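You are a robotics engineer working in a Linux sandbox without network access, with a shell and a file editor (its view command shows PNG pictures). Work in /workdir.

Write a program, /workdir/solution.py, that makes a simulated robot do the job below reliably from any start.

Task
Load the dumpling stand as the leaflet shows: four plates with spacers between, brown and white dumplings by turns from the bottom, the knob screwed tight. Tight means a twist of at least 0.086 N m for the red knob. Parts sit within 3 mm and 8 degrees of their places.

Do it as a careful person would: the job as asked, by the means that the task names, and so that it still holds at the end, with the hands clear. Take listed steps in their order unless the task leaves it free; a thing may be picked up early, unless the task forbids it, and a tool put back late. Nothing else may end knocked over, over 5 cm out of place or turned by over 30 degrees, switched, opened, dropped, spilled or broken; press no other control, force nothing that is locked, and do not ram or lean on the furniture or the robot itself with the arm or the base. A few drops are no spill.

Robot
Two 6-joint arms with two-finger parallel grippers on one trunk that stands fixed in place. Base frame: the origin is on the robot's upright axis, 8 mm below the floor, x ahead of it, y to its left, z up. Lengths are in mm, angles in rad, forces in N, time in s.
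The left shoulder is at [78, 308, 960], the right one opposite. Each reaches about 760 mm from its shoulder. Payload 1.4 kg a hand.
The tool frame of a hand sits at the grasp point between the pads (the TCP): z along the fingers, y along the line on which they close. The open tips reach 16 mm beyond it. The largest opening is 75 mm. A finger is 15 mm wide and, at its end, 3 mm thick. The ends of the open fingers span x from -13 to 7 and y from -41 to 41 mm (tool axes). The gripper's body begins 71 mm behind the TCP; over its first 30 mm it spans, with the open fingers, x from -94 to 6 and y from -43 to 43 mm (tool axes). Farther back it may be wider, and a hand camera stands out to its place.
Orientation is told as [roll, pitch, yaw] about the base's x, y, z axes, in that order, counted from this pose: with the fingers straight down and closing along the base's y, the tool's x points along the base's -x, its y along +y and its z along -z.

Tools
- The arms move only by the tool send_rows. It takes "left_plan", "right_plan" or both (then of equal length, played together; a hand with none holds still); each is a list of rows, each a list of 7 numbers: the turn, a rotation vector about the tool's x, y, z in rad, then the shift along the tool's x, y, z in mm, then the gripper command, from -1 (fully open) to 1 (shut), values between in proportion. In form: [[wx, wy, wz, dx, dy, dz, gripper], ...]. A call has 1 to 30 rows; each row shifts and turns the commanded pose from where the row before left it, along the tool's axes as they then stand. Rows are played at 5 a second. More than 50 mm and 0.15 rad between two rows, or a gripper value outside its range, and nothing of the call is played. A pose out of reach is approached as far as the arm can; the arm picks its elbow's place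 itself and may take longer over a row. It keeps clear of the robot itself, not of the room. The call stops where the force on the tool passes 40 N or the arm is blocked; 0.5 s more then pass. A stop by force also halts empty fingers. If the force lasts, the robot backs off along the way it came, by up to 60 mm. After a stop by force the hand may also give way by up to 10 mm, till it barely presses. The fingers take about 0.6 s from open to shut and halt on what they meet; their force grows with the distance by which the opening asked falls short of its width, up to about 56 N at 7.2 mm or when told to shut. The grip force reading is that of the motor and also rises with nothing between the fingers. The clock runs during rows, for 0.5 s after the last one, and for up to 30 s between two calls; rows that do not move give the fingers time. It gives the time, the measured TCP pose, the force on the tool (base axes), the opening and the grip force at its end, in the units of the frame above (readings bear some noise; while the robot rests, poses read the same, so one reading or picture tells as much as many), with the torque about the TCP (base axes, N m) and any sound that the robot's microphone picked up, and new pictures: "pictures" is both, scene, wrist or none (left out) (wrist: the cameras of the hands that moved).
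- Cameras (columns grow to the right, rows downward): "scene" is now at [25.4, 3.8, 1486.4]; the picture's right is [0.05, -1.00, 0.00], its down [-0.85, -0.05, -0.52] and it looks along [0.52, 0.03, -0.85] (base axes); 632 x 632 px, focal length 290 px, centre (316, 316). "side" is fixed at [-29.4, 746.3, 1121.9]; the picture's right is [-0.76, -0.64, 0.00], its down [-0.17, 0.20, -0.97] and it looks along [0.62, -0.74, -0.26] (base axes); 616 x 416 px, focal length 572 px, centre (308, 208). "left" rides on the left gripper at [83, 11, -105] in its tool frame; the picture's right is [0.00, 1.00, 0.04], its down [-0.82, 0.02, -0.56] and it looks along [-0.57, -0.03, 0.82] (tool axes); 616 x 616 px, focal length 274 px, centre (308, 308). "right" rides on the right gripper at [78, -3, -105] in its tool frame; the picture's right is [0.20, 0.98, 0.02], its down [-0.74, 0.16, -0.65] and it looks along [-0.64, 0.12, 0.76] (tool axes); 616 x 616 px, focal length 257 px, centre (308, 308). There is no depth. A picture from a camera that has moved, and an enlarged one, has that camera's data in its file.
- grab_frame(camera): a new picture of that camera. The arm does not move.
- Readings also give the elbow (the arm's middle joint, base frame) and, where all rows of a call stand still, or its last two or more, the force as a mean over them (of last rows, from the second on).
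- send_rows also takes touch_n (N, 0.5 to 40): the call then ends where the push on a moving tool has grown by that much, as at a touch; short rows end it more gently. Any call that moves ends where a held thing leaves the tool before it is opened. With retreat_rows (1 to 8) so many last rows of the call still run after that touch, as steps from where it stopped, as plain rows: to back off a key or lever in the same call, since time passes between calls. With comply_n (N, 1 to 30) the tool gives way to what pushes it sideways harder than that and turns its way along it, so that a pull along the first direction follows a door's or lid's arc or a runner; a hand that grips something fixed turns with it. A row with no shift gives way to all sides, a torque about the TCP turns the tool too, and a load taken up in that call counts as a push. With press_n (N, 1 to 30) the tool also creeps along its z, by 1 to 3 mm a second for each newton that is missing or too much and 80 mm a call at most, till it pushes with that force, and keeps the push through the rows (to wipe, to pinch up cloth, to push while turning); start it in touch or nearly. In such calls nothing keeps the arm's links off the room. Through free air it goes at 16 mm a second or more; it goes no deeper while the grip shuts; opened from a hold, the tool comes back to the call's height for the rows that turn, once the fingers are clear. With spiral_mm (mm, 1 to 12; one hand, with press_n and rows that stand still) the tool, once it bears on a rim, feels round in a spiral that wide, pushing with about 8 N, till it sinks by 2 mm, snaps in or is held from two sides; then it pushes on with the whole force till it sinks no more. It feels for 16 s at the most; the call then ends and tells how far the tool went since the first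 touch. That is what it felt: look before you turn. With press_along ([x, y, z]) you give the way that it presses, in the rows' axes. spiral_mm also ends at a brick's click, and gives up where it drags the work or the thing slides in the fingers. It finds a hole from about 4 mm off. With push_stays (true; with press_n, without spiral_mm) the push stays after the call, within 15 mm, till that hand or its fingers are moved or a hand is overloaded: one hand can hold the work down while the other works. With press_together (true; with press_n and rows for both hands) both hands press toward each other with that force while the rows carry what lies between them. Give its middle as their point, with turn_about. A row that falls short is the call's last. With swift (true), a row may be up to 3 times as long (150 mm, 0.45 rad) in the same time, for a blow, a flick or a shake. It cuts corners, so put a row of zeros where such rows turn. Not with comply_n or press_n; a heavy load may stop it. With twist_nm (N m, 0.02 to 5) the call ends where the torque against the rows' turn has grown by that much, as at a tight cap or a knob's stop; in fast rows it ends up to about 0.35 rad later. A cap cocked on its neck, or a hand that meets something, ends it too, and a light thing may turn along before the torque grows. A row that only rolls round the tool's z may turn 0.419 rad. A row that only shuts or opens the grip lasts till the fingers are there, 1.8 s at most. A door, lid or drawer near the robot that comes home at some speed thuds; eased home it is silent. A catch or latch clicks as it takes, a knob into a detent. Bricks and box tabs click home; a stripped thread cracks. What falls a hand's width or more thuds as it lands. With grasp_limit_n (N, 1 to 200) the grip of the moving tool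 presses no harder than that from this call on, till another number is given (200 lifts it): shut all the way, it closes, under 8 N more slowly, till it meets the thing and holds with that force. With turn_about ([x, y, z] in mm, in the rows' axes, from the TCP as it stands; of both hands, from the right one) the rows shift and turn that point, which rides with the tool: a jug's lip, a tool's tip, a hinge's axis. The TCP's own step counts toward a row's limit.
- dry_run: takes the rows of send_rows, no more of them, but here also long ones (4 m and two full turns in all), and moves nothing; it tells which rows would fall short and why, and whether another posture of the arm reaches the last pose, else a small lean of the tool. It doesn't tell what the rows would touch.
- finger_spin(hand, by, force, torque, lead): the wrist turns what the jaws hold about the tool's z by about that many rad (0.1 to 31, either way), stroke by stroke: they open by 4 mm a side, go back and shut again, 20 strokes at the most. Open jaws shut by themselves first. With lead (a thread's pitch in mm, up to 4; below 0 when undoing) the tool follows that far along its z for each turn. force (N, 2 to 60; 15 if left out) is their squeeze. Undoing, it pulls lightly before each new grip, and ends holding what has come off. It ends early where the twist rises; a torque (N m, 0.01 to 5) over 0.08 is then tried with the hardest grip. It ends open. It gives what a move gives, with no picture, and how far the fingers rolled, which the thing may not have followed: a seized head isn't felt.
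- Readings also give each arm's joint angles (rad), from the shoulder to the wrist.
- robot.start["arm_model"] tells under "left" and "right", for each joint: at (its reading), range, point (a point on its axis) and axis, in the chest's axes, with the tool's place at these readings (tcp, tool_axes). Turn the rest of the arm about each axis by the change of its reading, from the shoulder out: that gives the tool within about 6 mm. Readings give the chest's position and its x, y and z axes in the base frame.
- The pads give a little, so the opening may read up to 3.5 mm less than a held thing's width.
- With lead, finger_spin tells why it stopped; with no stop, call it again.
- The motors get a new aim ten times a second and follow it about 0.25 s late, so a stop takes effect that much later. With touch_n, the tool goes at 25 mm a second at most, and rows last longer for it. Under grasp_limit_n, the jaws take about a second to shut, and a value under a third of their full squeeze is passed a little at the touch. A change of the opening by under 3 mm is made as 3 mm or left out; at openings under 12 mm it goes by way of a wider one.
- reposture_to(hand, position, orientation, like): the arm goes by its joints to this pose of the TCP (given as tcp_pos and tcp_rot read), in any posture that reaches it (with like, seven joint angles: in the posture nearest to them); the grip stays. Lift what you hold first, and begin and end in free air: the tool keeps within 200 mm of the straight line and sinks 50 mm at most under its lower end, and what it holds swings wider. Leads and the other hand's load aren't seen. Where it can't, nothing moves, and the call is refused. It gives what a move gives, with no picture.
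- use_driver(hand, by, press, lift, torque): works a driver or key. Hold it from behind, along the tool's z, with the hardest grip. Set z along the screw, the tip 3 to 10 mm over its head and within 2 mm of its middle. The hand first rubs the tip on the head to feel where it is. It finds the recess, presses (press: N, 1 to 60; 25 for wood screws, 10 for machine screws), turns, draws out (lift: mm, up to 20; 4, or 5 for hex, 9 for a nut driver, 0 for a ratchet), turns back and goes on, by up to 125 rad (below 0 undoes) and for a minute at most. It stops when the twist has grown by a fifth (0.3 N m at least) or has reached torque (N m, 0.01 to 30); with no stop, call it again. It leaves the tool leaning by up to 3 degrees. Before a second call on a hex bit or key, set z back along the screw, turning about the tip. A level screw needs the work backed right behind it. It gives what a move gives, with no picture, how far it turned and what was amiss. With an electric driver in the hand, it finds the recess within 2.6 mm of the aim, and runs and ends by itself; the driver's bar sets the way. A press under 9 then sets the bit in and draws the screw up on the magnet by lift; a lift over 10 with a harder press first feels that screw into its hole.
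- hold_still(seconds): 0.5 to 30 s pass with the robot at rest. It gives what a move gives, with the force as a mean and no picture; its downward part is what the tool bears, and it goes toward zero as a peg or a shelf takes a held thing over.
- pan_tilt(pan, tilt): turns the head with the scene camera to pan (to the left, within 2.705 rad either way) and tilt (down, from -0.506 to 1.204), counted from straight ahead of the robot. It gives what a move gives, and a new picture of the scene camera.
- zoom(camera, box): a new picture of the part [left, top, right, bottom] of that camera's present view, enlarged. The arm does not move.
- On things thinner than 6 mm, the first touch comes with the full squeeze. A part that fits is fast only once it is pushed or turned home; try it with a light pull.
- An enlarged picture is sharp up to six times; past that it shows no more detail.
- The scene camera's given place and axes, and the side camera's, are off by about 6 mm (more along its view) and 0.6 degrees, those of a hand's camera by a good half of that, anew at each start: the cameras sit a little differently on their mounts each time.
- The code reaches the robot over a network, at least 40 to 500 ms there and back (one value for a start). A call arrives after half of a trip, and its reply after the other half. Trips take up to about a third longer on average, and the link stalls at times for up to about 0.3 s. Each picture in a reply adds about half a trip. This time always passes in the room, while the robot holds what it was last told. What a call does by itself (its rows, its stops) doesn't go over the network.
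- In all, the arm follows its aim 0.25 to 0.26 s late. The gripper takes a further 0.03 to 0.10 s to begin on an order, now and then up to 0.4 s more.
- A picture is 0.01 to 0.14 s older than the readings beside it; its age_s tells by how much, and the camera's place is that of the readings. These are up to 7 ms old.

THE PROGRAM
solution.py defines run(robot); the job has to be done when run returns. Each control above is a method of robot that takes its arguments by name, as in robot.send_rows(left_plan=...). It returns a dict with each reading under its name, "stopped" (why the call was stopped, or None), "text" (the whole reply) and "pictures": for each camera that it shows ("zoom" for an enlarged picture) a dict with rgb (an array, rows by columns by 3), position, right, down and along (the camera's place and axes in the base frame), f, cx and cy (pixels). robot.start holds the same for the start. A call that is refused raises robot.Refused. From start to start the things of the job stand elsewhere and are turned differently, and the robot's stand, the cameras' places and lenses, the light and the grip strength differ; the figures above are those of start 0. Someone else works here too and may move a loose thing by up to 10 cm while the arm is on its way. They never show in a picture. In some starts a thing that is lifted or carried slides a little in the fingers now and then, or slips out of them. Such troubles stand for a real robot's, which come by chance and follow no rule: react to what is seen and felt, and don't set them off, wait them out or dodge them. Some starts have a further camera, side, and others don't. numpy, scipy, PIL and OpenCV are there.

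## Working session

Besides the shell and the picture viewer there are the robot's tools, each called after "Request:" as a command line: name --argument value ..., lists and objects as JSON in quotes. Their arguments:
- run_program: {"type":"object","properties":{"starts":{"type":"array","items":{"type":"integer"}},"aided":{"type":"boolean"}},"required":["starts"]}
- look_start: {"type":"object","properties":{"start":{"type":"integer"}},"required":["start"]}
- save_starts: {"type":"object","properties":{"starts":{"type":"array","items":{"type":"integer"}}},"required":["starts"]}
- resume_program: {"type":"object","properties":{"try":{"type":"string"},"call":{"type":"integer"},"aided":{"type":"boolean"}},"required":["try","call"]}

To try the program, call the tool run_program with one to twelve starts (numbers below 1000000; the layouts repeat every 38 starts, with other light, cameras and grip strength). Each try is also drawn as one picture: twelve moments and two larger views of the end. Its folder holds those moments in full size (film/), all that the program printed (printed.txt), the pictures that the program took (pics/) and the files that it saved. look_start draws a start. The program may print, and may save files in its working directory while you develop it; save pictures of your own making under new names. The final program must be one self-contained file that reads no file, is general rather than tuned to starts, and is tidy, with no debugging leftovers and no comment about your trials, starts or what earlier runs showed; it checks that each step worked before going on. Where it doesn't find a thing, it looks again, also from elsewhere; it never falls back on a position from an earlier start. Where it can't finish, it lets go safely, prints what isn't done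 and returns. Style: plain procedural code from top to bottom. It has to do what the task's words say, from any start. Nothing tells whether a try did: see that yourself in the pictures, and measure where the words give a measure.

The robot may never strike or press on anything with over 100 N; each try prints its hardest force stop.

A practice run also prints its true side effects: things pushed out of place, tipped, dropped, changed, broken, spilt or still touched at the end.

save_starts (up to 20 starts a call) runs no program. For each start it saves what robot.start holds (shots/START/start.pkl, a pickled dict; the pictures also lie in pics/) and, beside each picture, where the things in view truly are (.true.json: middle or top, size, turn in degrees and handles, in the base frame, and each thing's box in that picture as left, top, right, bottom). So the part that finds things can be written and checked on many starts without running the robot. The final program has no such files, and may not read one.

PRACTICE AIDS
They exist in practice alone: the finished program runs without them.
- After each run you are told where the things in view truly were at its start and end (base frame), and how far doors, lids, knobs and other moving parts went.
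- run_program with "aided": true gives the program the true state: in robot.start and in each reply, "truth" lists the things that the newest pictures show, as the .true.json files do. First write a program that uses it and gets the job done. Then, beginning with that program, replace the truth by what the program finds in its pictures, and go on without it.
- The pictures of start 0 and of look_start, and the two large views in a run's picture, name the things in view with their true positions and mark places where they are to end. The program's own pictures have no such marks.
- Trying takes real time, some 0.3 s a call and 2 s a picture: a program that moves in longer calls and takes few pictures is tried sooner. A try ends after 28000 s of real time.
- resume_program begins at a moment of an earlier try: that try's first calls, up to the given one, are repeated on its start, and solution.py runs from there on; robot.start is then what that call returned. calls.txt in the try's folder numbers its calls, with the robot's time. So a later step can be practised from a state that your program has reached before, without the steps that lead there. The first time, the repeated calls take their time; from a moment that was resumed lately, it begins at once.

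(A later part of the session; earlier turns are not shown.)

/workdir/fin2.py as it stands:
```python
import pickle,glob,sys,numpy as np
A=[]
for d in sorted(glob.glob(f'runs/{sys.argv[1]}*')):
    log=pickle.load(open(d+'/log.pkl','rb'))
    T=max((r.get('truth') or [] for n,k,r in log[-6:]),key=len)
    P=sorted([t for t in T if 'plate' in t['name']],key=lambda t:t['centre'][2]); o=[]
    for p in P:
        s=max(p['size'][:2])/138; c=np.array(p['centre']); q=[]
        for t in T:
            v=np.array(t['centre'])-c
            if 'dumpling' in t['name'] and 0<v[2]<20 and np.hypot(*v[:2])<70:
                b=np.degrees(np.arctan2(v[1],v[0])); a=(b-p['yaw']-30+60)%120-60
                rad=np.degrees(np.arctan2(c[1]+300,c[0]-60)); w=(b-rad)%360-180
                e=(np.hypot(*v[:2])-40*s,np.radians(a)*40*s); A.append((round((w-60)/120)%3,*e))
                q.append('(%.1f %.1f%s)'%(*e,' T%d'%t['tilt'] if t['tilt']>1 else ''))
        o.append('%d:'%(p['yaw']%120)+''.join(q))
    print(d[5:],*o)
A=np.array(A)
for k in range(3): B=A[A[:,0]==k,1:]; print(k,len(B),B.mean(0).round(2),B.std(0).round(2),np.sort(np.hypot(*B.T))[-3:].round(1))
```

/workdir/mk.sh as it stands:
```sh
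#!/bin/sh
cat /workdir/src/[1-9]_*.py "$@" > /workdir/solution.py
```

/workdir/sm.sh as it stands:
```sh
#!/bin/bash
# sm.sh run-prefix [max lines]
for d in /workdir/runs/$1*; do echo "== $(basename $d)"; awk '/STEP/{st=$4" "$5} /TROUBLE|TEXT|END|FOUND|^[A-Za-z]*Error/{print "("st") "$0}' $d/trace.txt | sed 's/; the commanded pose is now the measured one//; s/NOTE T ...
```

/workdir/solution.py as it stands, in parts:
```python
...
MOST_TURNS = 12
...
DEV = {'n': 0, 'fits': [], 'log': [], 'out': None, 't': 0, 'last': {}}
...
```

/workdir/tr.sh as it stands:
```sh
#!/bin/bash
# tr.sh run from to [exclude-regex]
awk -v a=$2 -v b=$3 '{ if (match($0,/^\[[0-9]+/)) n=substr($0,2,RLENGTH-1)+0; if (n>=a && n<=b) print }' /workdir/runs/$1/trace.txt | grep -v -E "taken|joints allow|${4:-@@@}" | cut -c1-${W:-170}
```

```bash
cd /workdir && W=180 ./tr.sh 049_start47 700 1400 "TRUTH (br|wh|steamer|stand)|drive|look|squeeze|final|settle" | head -70
```

```text
[774 1142s] PLAN 29.36 sp18 [424. -95. 758.] left [-27.  45.] [400. 150. 752.] 0.79
[784 1157s] TRUTH black spacer (427.0, -97.0, 757.0, 0, -58.0)
[784 1157s] NOTE gap 16.00 17.34 24.80
[785 1159s] TRUTH black spacer (427.0, -97.0, 784.0, 0, -58.0)
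[787 1164s] TRUTH black spacer (405.0, 149.0, 800.0, 39, -61.0)
[789 1167s] TRUTH black spacer (406.0, 147.0, 771.0, 42, -63.0)
[790 1168s] TRUTH black spacer (404.0, 150.0, 767.0, 42, -63.0)
[791 1170s] TRUTH black spacer (400.0, 152.0, 761.0, 43, -63.0)
[792 1171s] TRUTH black spacer (399.0, 152.0, 761.0, 43, -63.0)
[793 1172s] TRUTH black spacer (407.0, 150.0, 754.0, 90, -120.0)
[799 1186s] FOUND sp18 0.36 [403. 151. 757.] lean 92.94 0.88
[799 1186s] STEP 14 spacer black []
[803 1201s] PLAN 9.00 sp18 [403. 151. 757.] left [-28. -15.] [534. -31. 877.] -0.02
[813 1216s] TRUTH black spacer (407.0, 149.0, 755.0, 90, -119.0)
[813 1216s] NOTE gap 15.70 17.34 25.60
[814 1218s] TRUTH black spacer (407.0, 150.0, 784.0, 90, -119.0)
[815 1218s] NOTE hold 7.25 [-34.93   0.72] tilt 78.42
[816 1223s] TRUTH black spacer (535.0, -31.0, 963.0, 1, -58.0)
[819 1225s] TRUTH black spacer (537.0, -32.0, 953.0, 1, -58.0)
[822 1227s] TRUTH black spacer (537.0, -32.0, 947.0, 1, -58.0)
[823 1228s] TRUTH black spacer (539.0, -31.0, 948.0, 1, -57.0)
[824 1230s] TRUTH black spacer (538.0, -32.0, 798.0, 0, -141.0)
[824 1230s] TRUTH black spacer (538.0, -33.0, 842.0, 0, -129.0)
[824 1230s] TRUTH black spacer (540.0, -34.0, 946.0, 1, -58.0)
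[824 1230s] NOTE dip -2.60 [ 1.14 -2.39]
[825 1232s] TRUTH black spacer (540.0, -35.0, 961.0, 1, -58.0)
[826 1233s] TRUTH black spacer (539.0, -31.0, 953.0, 1, -57.0)
[829 1234s] TRUTH black spacer (538.0, -32.0, 953.0, 1, -57.0)
[830 1235s] TRUTH black spacer (538.0, -33.0, 949.0, 1, -57.0)
[831 1237s] TRUTH black spacer (537.0, -32.0, 932.0, 3, -57.0)
[831 1237s] NOTE dip -16.48 [-1.36  0.56]
[832 1240s] TRUTH black spacer (538.0, -33.0, 910.0, 1, -58.0)
[833 1242s] TRUTH black spacer (538.0, -33.0, 889.0, 0, -58.0)
[833 1242s] NOTE lowered 2.09
[835 1244s] TRUTH black spacer (538.0, -33.0, 887.0, 0, -58.0)
[839 1250s] NOTE placed True [ 0.05 -0.34] 0.60 0.51
[839 1250s] STEP 15 []
[845 1265s] END 15 cpu 6.32
```

```bash
cd /workdir && cat > final.sh <<'EOF'
#!/bin/sh
cat /workdir/src/[1-5]_*.py | grep -v -E '^\s*trace\(' | sed 's/for n in range(int(MOST_TURNS/for _ in range(int(MOST_TURNS/' > /workdir/solution.py
python3 -m py_compile /workdir/solution.py && awk 'length>120{print "long", NR}' /workdir/solution.py; grep -n -E '[^.]trace|DEV|nm\(' /workdir/solution.py; python3 -m pyflakes /workdir/solution.py 2>&1 | head; wc -l /workdir/solution.py
EOF
chmod +x final.sh; ./final.sh; ./mk.sh
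```

```text
python3.13: No module named pyflakes
1775 /workdir/solution.py
```

Request:
run_program --starts '[20,21,22,23,24,25,26,27,53,83,88,92]' --aided true

```text
start 20: the program ran to its end; ended at 2175 s after 1472 calls; force stops 0; side effects: none; picture: runs/050_start20/film.png
truly, at the start (base frame, mm): stand foot middle [572.0, -150.0, 843.0], turned -107.0 degrees; steamer plate middle [628.0, 26.0, 761.0], turned 174.0 degrees; brown dumpling middle [551.0, -492.0, 771.0], turned 39.0 degrees; brown dumpling middle [473.0, -483.0, 771.0], turned -42.0 degrees; brown dumpling middle [413.0, -471.0, 771.0], turned 87.0 degrees; black spacer middle [461.0, -66.0, 760.0], turned -155.0 degrees; steamer plate middle [671.0, 173.0, 761.0], turned -60.0 degrees; white dumpling middle [542.0, -330.0, 771.0], turned 141.0 degrees; white dumpling middle [480.0, -350.0, 771.0], turned 34.0 degrees; white dumpling middle [430.0, -324.0, 771.0], turned 109.0 degrees; black spacer middle [465.0, -116.0, 760.0], turned 12.0 degrees; steamer plate middle [484.0, 41.0, 761.0], turned -93.0 degrees; brown dumpling middle [541.0, -415.0, 771.0], turned -23.0 degrees; brown dumpling middle [479.0, -422.0, 771.0], turned 78.0 degrees; brown dumpling middle [422.0, -421.0, 771.0], turned -133.0 degrees; black spacer middle [436.0, -182.0, 760.0], turned -110.0 degrees
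truly, at the end (base frame, mm): stand foot middle [562.0, -111.0, 843.0], turned -109.0 degrees; steamer plate middle [562.0, -111.0, 866.0], turned -20.0 degrees; brown dumpling middle [537.0, -82.0, 875.0], turned 48.0 degrees; brown dumpling middle [536.0, -84.0, 787.0], turned -29.0 degrees; brown dumpling middle [600.0, -102.0, 875.0], turned -15.0 degrees; black spacer middle [562.0, -111.0, 844.0], turned 148.0 degrees; steamer plate middle [562.0, -111.0, 822.0], turned 101.0 degrees; white dumpling middle [549.0, -147.0, 919.0], turned 167.0 degrees; white dumpling middle [599.0, -101.0, 831.0], turned -88.0 degrees; white dumpling middle [547.0, -145.0, 831.0], turned 131.0 degrees; black spacer middle [562.0, -110.0, 800.0], turned -25.0 degrees; steamer plate middle [562.0, -111.0, 778.0], turned 102.0 degrees; brown dumpling middle [548.0, -147.0, 875.0], turned 32.0 degrees; brown dumpling middle [600.0, -103.0, 787.0], turned -38.0 degrees; brown dumpling middle [549.0, -146.0, 787.0], turned -61.0 degrees; black spacer middle [562.0, -111.0, 888.0], turned -159.0 degrees

start 21: the program ran to its end; ended at 2384 s after 1513 calls; force stops 0; side effects: none; picture: runs/050_start21/film.png
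truly, at the start (base frame, mm): stand foot middle [515.0, -98.0, 840.0], turned -101.0 degrees; steamer plate middle [589.0, 66.0, 761.0], turned 20.0 degrees; brown dumpling middle [430.0, -431.0, 771.0], turned 120.0 degrees; brown dumpling middle [372.0, -405.0, 771.0], turned 10.0 degrees; brown dumpling middle [308.0, -367.0, 771.0], turned -47.0 degrees; black spacer middle [414.0, -28.0, 760.0], turned -137.0 degrees; steamer plate middle [619.0, 209.0, 761.0], turned -65.0 degrees; white dumpling middle [466.0, -297.0, 771.0], turned 106.0 degrees; white dumpling middle [410.0, -288.0, 771.0], turned 149.0 degrees; white dumpling middle [369.0, -264.0, 771.0], turned 108.0 degrees; black spacer middle [398.0, -82.0, 760.0], turned -48.0 degrees; steamer plate middle [436.0, 83.0, 761.0], turned -111.0 degrees; brown dumpling middle [434.0, -362.0, 771.0], turned 176.0 degrees; brown dumpling middle [392.0, -332.0, 771.0], turned -88.0 degrees; brown dumpling middle [324.0, -319.0, 771.0], turned 160.0 degrees; black spacer middle [401.0, -126.0, 760.0], turned -106.0 degrees
truly, at the end (base frame, mm): stand foot middle [513.0, -100.0, 840.0], turned -110.0 degrees; steamer plate middle [513.0, -101.0, 820.0], turned -149.0 degrees; brown dumpling middle [496.0, -133.0, 786.0], turned 180.0 degrees; brown dumpling middle [493.0, -70.0, 786.0], turned 27.0 degrees; brown dumpling middle [493.0, -69.0, 872.0], turned 2.0 degrees; black spacer middle [514.0, -100.0, 799.0], turned -171.0 degrees; steamer plate middle [512.0, -101.0, 906.0], turned 93.0 degrees; white dumpling middle [495.0, -133.0, 829.0], turned 162.0 degrees; white dumpling middle [550.0, -99.0, 915.0], turned 10.0 degrees; white dumpling middle [495.0, -133.0, 915.0], turned 90.0 degrees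; black spacer middle [514.0, -101.0, 842.0], turned -90.0 degrees; steamer plate middle [513.0, -101.0, 777.0], turned 92.0 degrees; brown dumpling middle [550.0, -99.0, 786.0], turned 25.0 degrees; brown dumpling middle [551.0, -97.0, 872.0], turned 87.0 degrees; brown dumpling middle [495.0, -132.0, 872.0], turned -111.0 degrees; black spacer middle [513.0, -100.0, 885.0], turned -151.0 degrees

start 22: the program ran to its end; ended at 2414 s after 1620 calls; force stops 0; side effects: none; picture: runs/050_start22/film.png
truly, at the start (base frame, mm): stand foot middle [583.0, 80.0, 840.0], turned 164.0 degrees; steamer plate middle [580.0, 253.0, 755.0], turned 69.0 degrees; brown dumpling middle [589.0, -260.0, 765.0], turned -121.0 degrees; brown dumpling middle [530.0, -259.0, 765.0], turned 179.0 degrees; brown dumpling middle [448.0, -270.0, 765.0], turned 147.0 degrees; black spacer middle [433.0, 141.0, 754.0], turned -104.0 degrees; steamer plate middle [585.0, 413.0, 755.0], turned 95.0 degrees; white dumpling middle [580.0, -140.0, 765.0], turned 126.0 degrees; white dumpling middle [528.0, -121.0, 765.0], turned 56.0 degrees; white dumpling middle [457.0, -141.0, 765.0], turned -135.0 degrees; black spacer middle [446.0, 89.0, 754.0], turned -19.0 degrees; steamer plate middle [424.0, 249.0, 755.0], turned -26.0 degrees; brown dumpling middle [591.0, -210.0, 765.0], turned -71.0 degrees; brown dumpling middle [514.0, -204.0, 765.0], turned -114.0 degrees; brown dumpling middle [462.0, -192.0, 765.0], turned -11.0 degrees; black spacer middle [430.0, 17.0, 754.0], turned -110.0 degrees
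truly, at the end (base frame, mm): stand foot middle [582.0, 82.0, 840.0], turned 156.0 degrees; steamer plate middle [582.0, 82.0, 864.0], turned -128.0 degrees; brown dumpling middle [616.0, 96.0, 873.0], turned 83.0 degrees; brown dumpling middle [616.0, 101.0, 782.0], turned 60.0 degrees; brown dumpling middle [581.0, 43.0, 782.0], turned -174.0 degrees; black spacer middle [582.0, 83.0, 795.0], turned -132.0 degrees; steamer plate middle [583.0, 82.0, 909.0], turned -122.0 degrees; white dumpling middle [580.0, 43.0, 919.0], turned 132.0 degrees; white dumpling middle [578.0, 43.0, 828.0], turned 37.0 degrees; white dumpling middle [617.0, 101.0, 919.0], turned 97.0 degrees; black spacer middle [581.0, 82.0, 841.0], turned -34.0 degrees; steamer plate middle [582.0, 82.0, 818.0], turned -125.0 degrees; brown dumpling middle [551.0, 105.0, 873.0], turned -84.0 degrees; brown dumpling middle [550.0, 103.0, 782.0], turned -95.0 degrees; brown dumpling middle [577.0, 43.0, 873.0], turned -26.0 degrees; black spacer middle [581.0, 82.0, 887.0], turned -91.0 degrees

start 23: the program ran to its end; ended at 2265 s after 1445 calls; force stops 0; side effects: none; picture: runs/050_start23/film.png
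truly, at the start (base frame, mm): stand foot middle [524.0, -77.0, 846.0], turned -108.0 degrees; steamer plate middle [595.0, 115.0, 763.0], turned -117.0 degrees; brown dumpling middle [553.0, -413.0, 774.0], turned 178.0 degrees; brown dumpling middle [498.0, -404.0, 774.0], turned 60.0 degrees; brown dumpling middle [445.0, -407.0, 774.0], turned -17.0 degrees; black spacer middle [436.0, -1.0, 762.0], turned -119.0 degrees; steamer plate middle [598.0, 283.0, 763.0], turned 117.0 degrees; white dumpling middle [559.0, -299.0, 774.0], turned -86.0 degrees; white dumpling middle [498.0, -291.0, 774.0], turned 80.0 degrees; white dumpling middle [439.0, -296.0, 774.0], turned 45.0 degrees; black spacer middle [437.0, -67.0, 762.0], turned 67.0 degrees; steamer plate middle [440.0, 132.0, 763.0], turned 153.0 degrees; brown dumpling middle [567.0, -351.0, 774.0], turned -20.0 degrees; brown dumpling middle [493.0, -356.0, 774.0], turned 145.0 degrees; brown dumpling middle [426.0, -350.0, 774.0], turned 164.0 degrees; black spacer middle [431.0, -124.0, 762.0], turned -128.0 degrees
truly, at the end (base frame, mm): stand foot middle [523.0, -76.0, 846.0], turned -117.0 degrees; steamer plate middle [522.0, -76.0, 825.0], turned 101.0 degrees; brown dumpling middle [562.0, -67.0, 790.0], turned 65.0 degrees; brown dumpling middle [499.0, -47.0, 879.0], turned 65.0 degrees; brown dumpling middle [511.0, -113.0, 790.0], turned 23.0 degrees; black spacer middle [522.0, -76.0, 847.0], turned -143.0 degrees; steamer plate middle [523.0, -76.0, 870.0], turned -21.0 degrees; white dumpling middle [514.0, -113.0, 923.0], turned -55.0 degrees; white dumpling middle [509.0, -113.0, 834.0], turned 97.0 degrees; white dumpling middle [498.0, -47.0, 834.0], turned 33.0 degrees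; black spacer middle [523.0, -76.0, 803.0], turned 76.0 degrees; steamer plate middle [523.0, -77.0, 780.0], turned -17.0 degrees; brown dumpling middle [508.0, -112.0, 879.0], turned -15.0 degrees; brown dumpling middle [562.0, -69.0, 879.0], turned 61.0 degrees; brown dumpling middle [496.0, -49.0, 790.0], turned 155.0 degrees; black spacer middle [523.0, -76.0, 892.0], turned -156.0 degrees

start 24: the program ran to its end; ended at 1880 s after 1346 calls; force stops 0; side effects: none; picture: runs/050_start24/film.png
truly, at the start (base frame, mm): stand foot middle [425.0, -97.0, 844.0], turned -110.0 degrees; steamer plate middle [501.0, 61.0, 764.0], turned -146.0 degrees; brown dumpling middle [454.0, -441.0, 774.0], turned -140.0 degrees; brown dumpling middle [388.0, -421.0, 774.0], turned -110.0 degrees; brown dumpling middle [336.0, -417.0, 774.0], turned -109.0 degrees; black spacer middle [343.0, -41.0, 763.0], turned 134.0 degrees; steamer plate middle [513.0, 214.0, 764.0], turned 68.0 degrees; white dumpling middle [456.0, -290.0, 774.0], turned -90.0 degrees; white dumpling middle [390.0, -287.0, 774.0], turned -64.0 degrees; white dumpling middle [338.0, -293.0, 774.0], turned -85.0 degrees; black spacer middle [340.0, -86.0, 763.0], turned -106.0 degrees; steamer plate middle [358.0, 68.0, 764.0], turned 5.0 degrees; brown dumpling middle [450.0, -375.0, 774.0], turned -22.0 degrees; brown dumpling middle [390.0, -370.0, 774.0], turned 57.0 degrees; brown dumpling middle [324.0, -368.0, 774.0], turned 24.0 degrees; black spacer middle [329.0, -147.0, 763.0], turned 27.0 degrees
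truly, at the end (base frame, mm): stand foot middle [435.0, -98.0, 844.0], turned -111.0 degrees; steamer plate middle [434.0, -99.0, 824.0], turned 112.0 degrees; brown dumpling middle [470.0, -84.0, 790.0], turned 107.0 degrees; brown dumpling middle [406.0, -75.0, 876.0], turned -80.0 degrees; brown dumpling middle [431.0, -135.0, 790.0], turned -3.0 degrees; black spacer middle [435.0, -98.0, 846.0], turned 114.0 degrees; steamer plate middle [434.0, -99.0, 867.0], turned -129.0 degrees; white dumpling middle [406.0, -75.0, 833.0], turned -93.0 degrees; white dumpling middle [429.0, -136.0, 833.0], turned 6.0 degrees; white dumpling middle [430.0, -134.0, 919.0], turned -94.0 degrees; black spacer middle [435.0, -98.0, 803.0], turned -75.0 degrees; steamer plate middle [435.0, -99.0, 781.0], turned -128.0 degrees; brown dumpling middle [406.0, -76.0, 790.0], turned -1.0 degrees; brown dumpling middle [469.0, -85.0, 876.0], turned -28.0 degrees; brown dumpling middle [428.0, -137.0, 876.0], turned 129.0 degrees; black spacer middle [435.0, -98.0, 889.0], turned -1.0 degrees

start 25: the program ran to its end; ended at 808 s after 362 calls; force stops 0; side effects: none; picture: runs/050_start25/film.png
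truly, at the start (base frame, mm): stand foot middle [478.0, -217.0, 848.0], turned 70.0 degrees; steamer plate middle [507.0, -14.0, 764.0], turned -71.0 degrees; brown dumpling middle [376.0, -558.0, 775.0], turned -75.0 degrees; brown dumpling middle [300.0, -530.0, 775.0], turned 47.0 degrees; brown dumpling middle [248.0, -515.0, 775.0], turned 74.0 degrees; black spacer middle [321.0, -113.0, 763.0], turned -152.0 degrees; steamer plate middle [540.0, 143.0, 764.0], turned 95.0 degrees; white dumpling middle [415.0, -419.0, 775.0], turned -38.0 degrees; white dumpling middle [348.0, -404.0, 775.0], turned 116.0 degrees; white dumpling middle [264.0, -388.0, 775.0], turned -72.0 degrees; black spacer middle [323.0, -153.0, 763.0], turned -161.0 degrees; steamer plate middle [357.0, 2.0, 764.0], turned -70.0 degrees; brown dumpling middle [379.0, -499.0, 775.0], turned -131.0 degrees; brown dumpling middle [317.0, -479.0, 775.0], turned 141.0 degrees; brown dumpling middle [245.0, -466.0, 775.0], turned 110.0 degrees; black spacer middle [294.0, -229.0, 763.0], turned -44.0 degrees
truly, at the end (base frame, mm): stand foot middle [478.0, -217.0, 848.0], turned 70.0 degrees; steamer plate middle [507.0, -14.0, 764.0], turned -71.0 degrees; brown dumpling middle [376.0, -558.0, 775.0], turned -75.0 degrees; brown dumpling middle [300.0, -530.0, 775.0], turned 47.0 degrees; brown dumpling middle [248.0, -515.0, 775.0], turned 74.0 degrees; black spacer middle [321.0, -113.0, 763.0], turned -152.0 degrees; steamer plate middle [540.0, 143.0, 764.0], turned 95.0 degrees; white dumpling middle [415.0, -419.0, 775.0], turned -38.0 degrees; white dumpling middle [348.0, -404.0, 775.0], turned 116.0 degrees; white dumpling middle [264.0, -388.0, 775.0], turned -72.0 degrees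; black spacer middle [323.0, -153.0, 763.0], turned -161.0 degrees; steamer plate middle [357.0, 2.0, 764.0], turned -70.0 degrees; brown dumpling middle [516.0, -210.0, 791.0], turned 112.0 degrees; brown dumpling middle [454.0, -188.0, 791.0], turned -177.0 degrees; brown dumpling middle [245.0, -466.0, 775.0], turned 110.0 degrees; black spacer middle [294.0, -229.0, 763.0], turned -44.0 degrees
Stopped, as no further brown dumpling is to be seen. Not done: brown dumpling, black spacer, steel plate, white dumpling, white dumpling, white dumpling, black spacer, steel plate, brown dumpling, brown dumpling, brown dumpling, black spacer, steel plate, white dumpling, white dumpling, white dumpling, red knob.

start 26: the program ran to its end; ended at 2029 s after 1403 calls; force stops 0; side effects: none; picture: runs/050_start26/film.png
truly, at the start (base frame, mm): stand foot middle [539.0, 118.0, 833.0], turned -84.0 degrees; steamer plate middle [557.0, 322.0, 753.0], turned -110.0 degrees; brown dumpling middle [630.0, -219.0, 763.0], turned 70.0 degrees; brown dumpling middle [572.0, -243.0, 763.0], turned 8.0 degrees; brown dumpling middle [515.0, -252.0, 763.0], turned 64.0 degrees; black spacer middle [416.0, 169.0, 752.0], turned -106.0 degrees; steamer plate middle [509.0, 466.0, 753.0], turned 53.0 degrees; white dumpling middle [606.0, -97.0, 763.0], turned -41.0 degrees; white dumpling middle [560.0, -117.0, 763.0], turned -43.0 degrees; white dumpling middle [504.0, -130.0, 763.0], turned 172.0 degrees; black spacer middle [435.0, 114.0, 752.0], turned -168.0 degrees; steamer plate middle [394.0, 272.0, 753.0], turned 125.0 degrees; brown dumpling middle [634.0, -159.0, 763.0], turned -4.0 degrees; brown dumpling middle [572.0, -183.0, 763.0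], turned -51.0 degrees; brown dumpling middle [496.0, -182.0, 763.0], turned 143.0 degrees; black spacer middle [483.0, 49.0, 752.0], turned 45.0 degrees
truly, at the end (base frame, mm): stand foot middle [544.0, 125.0, 833.0], turned -89.0 degrees; steamer plate middle [544.0, 125.0, 813.0], turned 120.0 degrees; brown dumpling middle [545.0, 88.0, 865.0], turned 141.0 degrees; brown dumpling middle [547.0, 88.0, 779.0], turned 44.0 degrees; brown dumpling middle [575.0, 147.0, 779.0], turned -52.0 degrees; black spacer middle [545.0, 126.0, 835.0], turned -119.0 degrees; steamer plate middle [544.0, 125.0, 856.0], turned -117.0 degrees; white dumpling middle [545.0, 89.0, 908.0], turned -29.0 degrees; white dumpling middle [511.0, 141.0, 908.0], turned -35.0 degrees; white dumpling middle [575.0, 146.0, 908.0], turned 51.0 degrees; black spacer middle [545.0, 126.0, 878.0], turned -174.0 degrees; steamer plate middle [544.0, 125.0, 770.0], turned 3.0 degrees; brown dumpling middle [511.0, 143.0, 865.0], turned 8.0 degrees; brown dumpling middle [511.0, 142.0, 779.0], turned -54.0 degrees; brown dumpling middle [575.0, 147.0, 865.0], turned 12.0 degrees; black spacer middle [544.0, 126.0, 792.0], turned 46.0 degrees

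start 27: the program ran to its end; ended at 2295 s after 1397 calls; force stops 0; side effects: none; picture: runs/050_start27/film.png
truly, at the start (base frame, mm): stand foot middle [444.0, 73.0, 839.0], turned -90.0 degrees; steamer plate middle [468.0, 264.0, 754.0], turned -115.0 degrees; brown dumpling middle [409.0, -110.0, 764.0], turned 29.0 degrees; brown dumpling middle [471.0, -96.0, 764.0], turned 152.0 degrees; brown dumpling middle [546.0, -97.0, 764.0], turned -154.0 degrees; black spacer middle [353.0, 113.0, 753.0], turned 165.0 degrees; steamer plate middle [425.0, 413.0, 754.0], turned -48.0 degrees; white dumpling middle [431.0, -236.0, 764.0], turned -40.0 degrees; white dumpling middle [515.0, -219.0, 764.0], turned 70.0 degrees; white dumpling middle [579.0, -209.0, 764.0], turned 66.0 degrees; black spacer middle [370.0, 41.0, 753.0], turned 28.0 degrees; steamer plate middle [324.0, 206.0, 754.0], turned -162.0 degrees; brown dumpling middle [426.0, -166.0, 764.0], turned 5.0 degrees; brown dumpling middle [496.0, -151.0, 764.0], turned 60.0 degrees; brown dumpling middle [554.0, -149.0, 764.0], turned -172.0 degrees; black spacer middle [389.0, -19.0, 753.0], turned -153.0 degrees
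truly, at the end (base frame, mm): stand foot middle [458.0, 71.0, 839.0], turned -104.0 degrees; steamer plate middle [458.0, 71.0, 817.0], turned 120.0 degrees; brown dumpling middle [457.0, 30.0, 781.0], turned 58.0 degrees; brown dumpling middle [493.0, 88.0, 781.0], turned 16.0 degrees; brown dumpling middle [458.0, 31.0, 872.0], turned -140.0 degrees; steamer plate middle [458.0, 70.0, 772.0], turned 119.0 degrees; white dumpling middle [492.0, 92.0, 827.0], turned -158.0 degrees; white dumpling middle [458.0, 32.0, 918.0], turned 95.0 degrees; white dumpling middle [490.0, 91.0, 918.0], turned -49.0 degrees; black spacer middle [459.0, 71.0, 794.0], turned 12.0 degrees; steamer plate middle [458.0, 70.0, 863.0], turned 119.0 degrees; brown dumpling middle [492.0, 91.0, 872.0], turned -115.0 degrees; brown dumpling middle [424.0, 90.0, 781.0], turned 56.0 degrees; brown dumpling middle [424.0, 89.0, 872.0], turned 164.0 degrees; black spacer middle [459.0, 71.0, 885.0], turned 171.0 degrees; steamer plate middle [458.0, 71.0, 908.0], turned 120.0 degrees

start 53: the program ran to its end; ended at 2119 s after 1527 calls; force stops 0; side effects: none; picture: runs/050_start53/film.png
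truly, at the start (base frame, mm): stand foot middle [594.0, -73.0, 846.0], turned 86.0 degrees; steamer plate middle [620.0, 110.0, 765.0], turned -101.0 degrees; brown dumpling middle [638.0, -412.0, 776.0], turned -132.0 degrees; brown dumpling middle [572.0, -405.0, 776.0], turned -171.0 degrees; brown dumpling middle [514.0, -425.0, 776.0], turned -148.0 degrees; black spacer middle [473.0, -22.0, 764.0], turned 22.0 degrees; steamer plate middle [594.0, 281.0, 765.0], turned -157.0 degrees; white dumpling middle [634.0, -277.0, 776.0], turned -130.0 degrees; white dumpling middle [574.0, -282.0, 776.0], turned -109.0 degrees; white dumpling middle [507.0, -286.0, 776.0], turned 101.0 degrees; black spacer middle [493.0, -79.0, 764.0], turned -67.0 degrees; steamer plate middle [466.0, 114.0, 765.0], turned -71.0 degrees; brown dumpling middle [620.0, -346.0, 776.0], turned -22.0 degrees; brown dumpling middle [573.0, -340.0, 776.0], turned -86.0 degrees; brown dumpling middle [505.0, -339.0, 776.0], turned -112.0 degrees; black spacer middle [493.0, -130.0, 764.0], turned 1.0 degrees
truly, at the end (base frame, mm): stand foot middle [589.0, -70.0, 846.0], turned 73.0 degrees; steamer plate middle [590.0, -70.0, 869.0], turned 93.0 degrees; brown dumpling middle [564.0, -42.0, 791.0], turned -105.0 degrees; brown dumpling middle [576.0, -105.0, 791.0], turned -103.0 degrees; brown dumpling middle [628.0, -69.0, 878.0], turned 88.0 degrees; black spacer middle [590.0, -70.0, 847.0], turned -22.0 degrees; steamer plate middle [589.0, -69.0, 912.0], turned 95.0 degrees; white dumpling middle [568.0, -39.0, 921.0], turned -147.0 degrees; white dumpling middle [625.0, -67.0, 835.0], turned 120.0 degrees; white dumpling middle [625.0, -67.0, 921.0], turned -25.0 degrees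; black spacer middle [590.0, -69.0, 804.0], turned -92.0 degrees; steamer plate middle [590.0, -70.0, 826.0], turned 97.0 degrees; brown dumpling middle [574.0, -103.0, 878.0], turned 27.0 degrees; brown dumpling middle [569.0, -39.0, 878.0], turned -90.0 degrees; brown dumpling middle [626.0, -62.0, 791.0], turned 111.0 degrees; black spacer middle [590.0, -70.0, 890.0], turned -74.0 degrees

start 83: the program ran to its end; ended at 2208 s after 1537 calls; force stops 0; side effects: none; picture: runs/050_start83/film.png
truly, at the start (base frame, mm): stand foot middle [591.0, -19.0, 840.0], turned -97.0 degrees; steamer plate middle [603.0, 211.0, 758.0], turned -111.0 degrees; brown dumpling middle [422.0, -307.0, 768.0], turned 144.0 degrees; brown dumpling middle [424.0, -234.0, 768.0], turned 46.0 degrees; brown dumpling middle [411.0, -179.0, 768.0], turned -20.0 degrees; black spacer middle [434.0, 86.0, 757.0], turned 39.0 degrees; steamer plate middle [586.0, 371.0, 758.0], turned -60.0 degrees; white dumpling middle [526.0, -300.0, 768.0], turned 83.0 degrees; white dumpling middle [546.0, -241.0, 768.0], turned 94.0 degrees; white dumpling middle [534.0, -194.0, 768.0], turned 5.0 degrees; black spacer middle [448.0, 24.0, 757.0], turned 83.0 degrees; steamer plate middle [432.0, 200.0, 758.0], turned 127.0 degrees; brown dumpling middle [474.0, -310.0, 768.0], turned -141.0 degrees; brown dumpling middle [479.0, -228.0, 768.0], turned -147.0 degrees; brown dumpling middle [492.0, -170.0, 768.0], turned 59.0 degrees; black spacer middle [440.0, -40.0, 757.0], turned 143.0 degrees
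truly, at the end (base frame, mm): stand foot middle [588.0, -16.0, 840.0], turned -108.0 degrees; steamer plate middle [588.0, -17.0, 819.0], turned 103.0 degrees; brown dumpling middle [561.0, 9.0, 872.0], turned -154.0 degrees; brown dumpling middle [560.0, 9.0, 784.0], turned 36.0 degrees; brown dumpling middle [579.0, -53.0, 784.0], turned 27.0 degrees; black spacer middle [588.0, -16.0, 885.0], turned -11.0 degrees; steamer plate middle [588.0, -17.0, 863.0], turned 105.0 degrees; white dumpling middle [576.0, -53.0, 828.0], turned 84.0 degrees; white dumpling middle [562.0, 9.0, 916.0], turned 86.0 degrees; white dumpling middle [625.0, -6.0, 916.0], turned -79.0 degrees; black spacer middle [589.0, -16.0, 841.0], turned 75.0 degrees; steamer plate middle [588.0, -17.0, 775.0], turned -14.0 degrees; brown dumpling middle [578.0, -53.0, 872.0], turned -40.0 degrees; brown dumpling middle [624.0, -7.0, 784.0], turned 75.0 degrees; brown dumpling middle [626.0, -6.0, 872.0], turned -89.0 degrees; black spacer middle [588.0, -16.0, 797.0], turned 116.0 degrees

start 88: the program ran to its end; ended at 2431 s after 1429 calls; force stops 0; side effects: none; picture: runs/050_start88/film.png
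truly, at the start (base frame, mm): stand foot middle [546.0, 43.0, 835.0], turned 175.0 degrees; steamer plate middle [571.0, 224.0, 754.0], turned 161.0 degrees; brown dumpling middle [395.0, -255.0, 765.0], turned -55.0 degrees; brown dumpling middle [403.0, -208.0, 765.0], turned -59.0 degrees; brown dumpling middle [408.0, -145.0, 765.0], turned 119.0 degrees; black spacer middle [416.0, 124.0, 754.0], turned 135.0 degrees; steamer plate middle [592.0, 397.0, 754.0], turned -89.0 degrees; white dumpling middle [518.0, -270.0, 765.0], turned 48.0 degrees; white dumpling middle [534.0, -197.0, 765.0], turned 35.0 degrees; white dumpling middle [527.0, -147.0, 765.0], turned -7.0 degrees; black spacer middle [414.0, 48.0, 754.0], turned 34.0 degrees; steamer plate middle [420.0, 241.0, 754.0], turned -97.0 degrees; brown dumpling middle [463.0, -262.0, 765.0], turned 173.0 degrees; brown dumpling middle [453.0, -201.0, 765.0], turned -122.0 degrees; brown dumpling middle [462.0, -125.0, 765.0], turned -94.0 degrees; black spacer middle [421.0, -8.0, 754.0], turned -110.0 degrees
truly, at the end (base frame, mm): stand foot middle [544.0, 52.0, 835.0], turned 156.0 degrees; steamer plate middle [545.0, 52.0, 814.0], turned -19.0 degrees; brown dumpling middle [519.0, 78.0, 780.0], turned -123.0 degrees; brown dumpling middle [521.0, 80.0, 866.0], turned -97.0 degrees; brown dumpling middle [534.0, 16.0, 780.0], turned 151.0 degrees; black spacer middle [545.0, 52.0, 793.0], turned 117.0 degrees; steamer plate middle [545.0, 52.0, 858.0], turned 99.0 degrees; white dumpling middle [532.0, 16.0, 910.0], turned 125.0 degrees; white dumpling middle [580.0, 59.0, 910.0], turned -140.0 degrees; white dumpling middle [519.0, 78.0, 910.0], turned -28.0 degrees; black spacer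 middle [545.0, 52.0, 879.0], turned -1.0 degrees; steamer plate middle [545.0, 51.0, 771.0], turned 104.0 degrees; brown dumpling middle [581.0, 58.0, 866.0], turned 61.0 degrees; brown dumpling middle [581.0, 59.0, 780.0], turned 94.0 degrees; brown dumpling middle [530.0, 17.0, 866.0], turned -99.0 degrees; black spacer middle [545.0, 52.0, 836.0], turned -122.0 degrees

start 92: the program ran to its end; ended at 2052 s after 1400 calls; force stops 0; side effects: none; picture: runs/050_start92/film.png
truly, at the start (base frame, mm): stand foot middle [454.0, 82.0, 847.0], turned -93.0 degrees; steamer plate middle [492.0, 269.0, 763.0], turned -126.0 degrees; brown dumpling middle [502.0, -232.0, 773.0], turned -100.0 degrees; brown dumpling middle [439.0, -239.0, 773.0], turned -38.0 degrees; brown dumpling middle [387.0, -261.0, 773.0], turned 142.0 degrees; black spacer middle [339.0, 166.0, 762.0], turned 102.0 degrees; steamer plate middle [483.0, 425.0, 763.0], turned 151.0 degrees; white dumpling middle [496.0, -108.0, 773.0], turned -107.0 degrees; white dumpling middle [443.0, -108.0, 773.0], turned -49.0 degrees; white dumpling middle [382.0, -125.0, 773.0], turned -95.0 degrees; black spacer middle [357.0, 108.0, 762.0], turned 54.0 degrees; steamer plate middle [328.0, 271.0, 763.0], turned -161.0 degrees; brown dumpling middle [526.0, -168.0, 773.0], turned -115.0 degrees; brown dumpling middle [456.0, -184.0, 773.0], turned -65.0 degrees; brown dumpling middle [369.0, -183.0, 773.0], turned -26.0 degrees; black spacer middle [366.0, 49.0, 762.0], turned 54.0 degrees
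truly, at the end (base frame, mm): stand foot middle [457.0, 87.0, 847.0], turned -102.0 degrees; steamer plate middle [458.0, 87.0, 826.0], turned 123.0 degrees; brown dumpling middle [461.0, 47.0, 790.0], turned -37.0 degrees; brown dumpling middle [490.0, 109.0, 790.0], turned -152.0 degrees; brown dumpling middle [458.0, 49.0, 880.0], turned -143.0 degrees; black spacer middle [458.0, 87.0, 894.0], turned 123.0 degrees; steamer plate middle [458.0, 86.0, 780.0], turned 3.0 degrees; white dumpling middle [489.0, 109.0, 926.0], turned 118.0 degrees; white dumpling middle [423.0, 104.0, 926.0], turned -90.0 degrees; white dumpling middle [423.0, 106.0, 835.0], turned -126.0 degrees; black spacer middle [458.0, 88.0, 848.0], turned 44.0 degrees; steamer plate middle [457.0, 88.0, 871.0], turned 121.0 degrees; brown dumpling middle [423.0, 104.0, 790.0], turned -69.0 degrees; brown dumpling middle [423.0, 107.0, 880.0], turned -61.0 degrees; black spacer middle [457.0, 88.0, 803.0], turned 26.0 degrees; steamer plate middle [457.0, 87.0, 916.0], turned -117.0 degrees
```

```bash
cd /workdir; ./sm.sh 050 14 | grep -v "stopped in row [23] (right hand): the held" | cut -c1-130 | head -90; python3 fin2.py 050 | tail -3; for d in runs/050*; do echo -n "$(basename $d | cut -c10-): $(grep 'NOTE final' $d/trace.txt | awk '$8>2.0||$9>3{printf "%s:%s/%s ",$5,$8,$9}')"; done
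```

```text
== 050_start20
(20 []) [1472 2175s] END 20 cpu 116.43
== 050_start21
(2 dumpling) [227 385s] ! the dumpling does not sit in the middle of its well 
(20 []) [1513 2384s] END 20 cpu 114.61
== 050_start22
(0 []) [6 10s] FOUND kn17 0.43 [380.  56. 750.] lean 80.06 0.99
(12 dumpling) [754 1113s] ! the dumpling does not sit in the middle of its well 
(12 dumpling) [821 1210s] ! the dumpling does not sit in the middle of its well 
(20 []) [1620 2413s] END 20 cpu 127.17
== 050_start23
(20 []) [1445 2265s] END 20 cpu 116.67
== 050_start24
(20 []) [1346 1880s] END 20 cpu 120.46
== 050_start25
(0 []) [6 11s] FOUND br8 0.26 [ 542. -266.  763.] lean 94.38 0.72
(0 []) [6 11s] FOUND kn17 0.54 [ 260. -170.  765.] lean 80.03 0.98
(3 dumpling) [239 454s] ! no dumpling can be reached 
(3 dumpling) [258 514s] ! no further brown dumpling is to be seen 
(3 dumpling) [275 562s] ! no further brown dumpling is to be seen 
(3 dumpling) [292 611s] ! no further brown dumpling is to be seen 
(3 dumpling) [309 659s] ! no further brown dumpling is to be seen 
(3 dumpling) [326 708s] ! no further brown dumpling is to be seen 
(3 dumpling) [343 757s] ! no further brown dumpling is to be seen 
(3 dumpling) [360 806s] ! no further brown dumpling is to be seen 
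(3 dumpling) [362 808s] END 3 cpu 60.20
== 050_start26
(20 []) [1403 2029s] END 20 cpu 110.72
== 050_start27
(20 []) [1397 2295s] END 20 cpu 119.63
== 050_start53
(13 dumpling) [808 1105s] ! the dumpling does not sit in the middle of its well 
(18 dumpling) [1150 1557s] ! the dumpling does not sit in the middle of its well 
(20 []) [1527 2119s] END 20 cpu 119.23
== 050_start83
(10 plate) [611 861s] ! the held plate or the stand is not where it should be 
(19 knob) [1107 1540s] ! the knob is not where it was 
(19 knob) [1114 1554s] FOUND kn17 0.53 [397. -54. 771.] lean 0.42 0.88
(20 []) [1537 2208s] END 20 cpu 121.38
== 050_start88
(2 dumpling) [193 355s] ! the dumpling does not sit in the middle of its well 
(20 []) [1429 2431s] END 20 cpu 113.11
== 050_start92
(20 []) [1400 2052s] END 20 cpu 119.02
0 27 [-0.51 -0.39] [0.57 0.96] [1.8 1.8 3.4]
1 25 [-0.14  0.53] [1.05 1.1 ] [2.8 2.9 3. ]
2 23 [-0.52  0.12] [0.44 0.81] [1.5 1.5 1.9]
20: wh15:2.18/0.48 wh14:2.55/0.15 br6:2.09/1.20 21: 22: br6:2.07/0.49 23: br7:2.18/0.34 24: br10:2.39/0.01 25: 26: 27: wh13:2.37/0.62 53: br7:2.12/0.37 wh11:2.22/0.19 wh13:2.54/0.11 wh15:2.33/0.29 83: 88: 92: 
```

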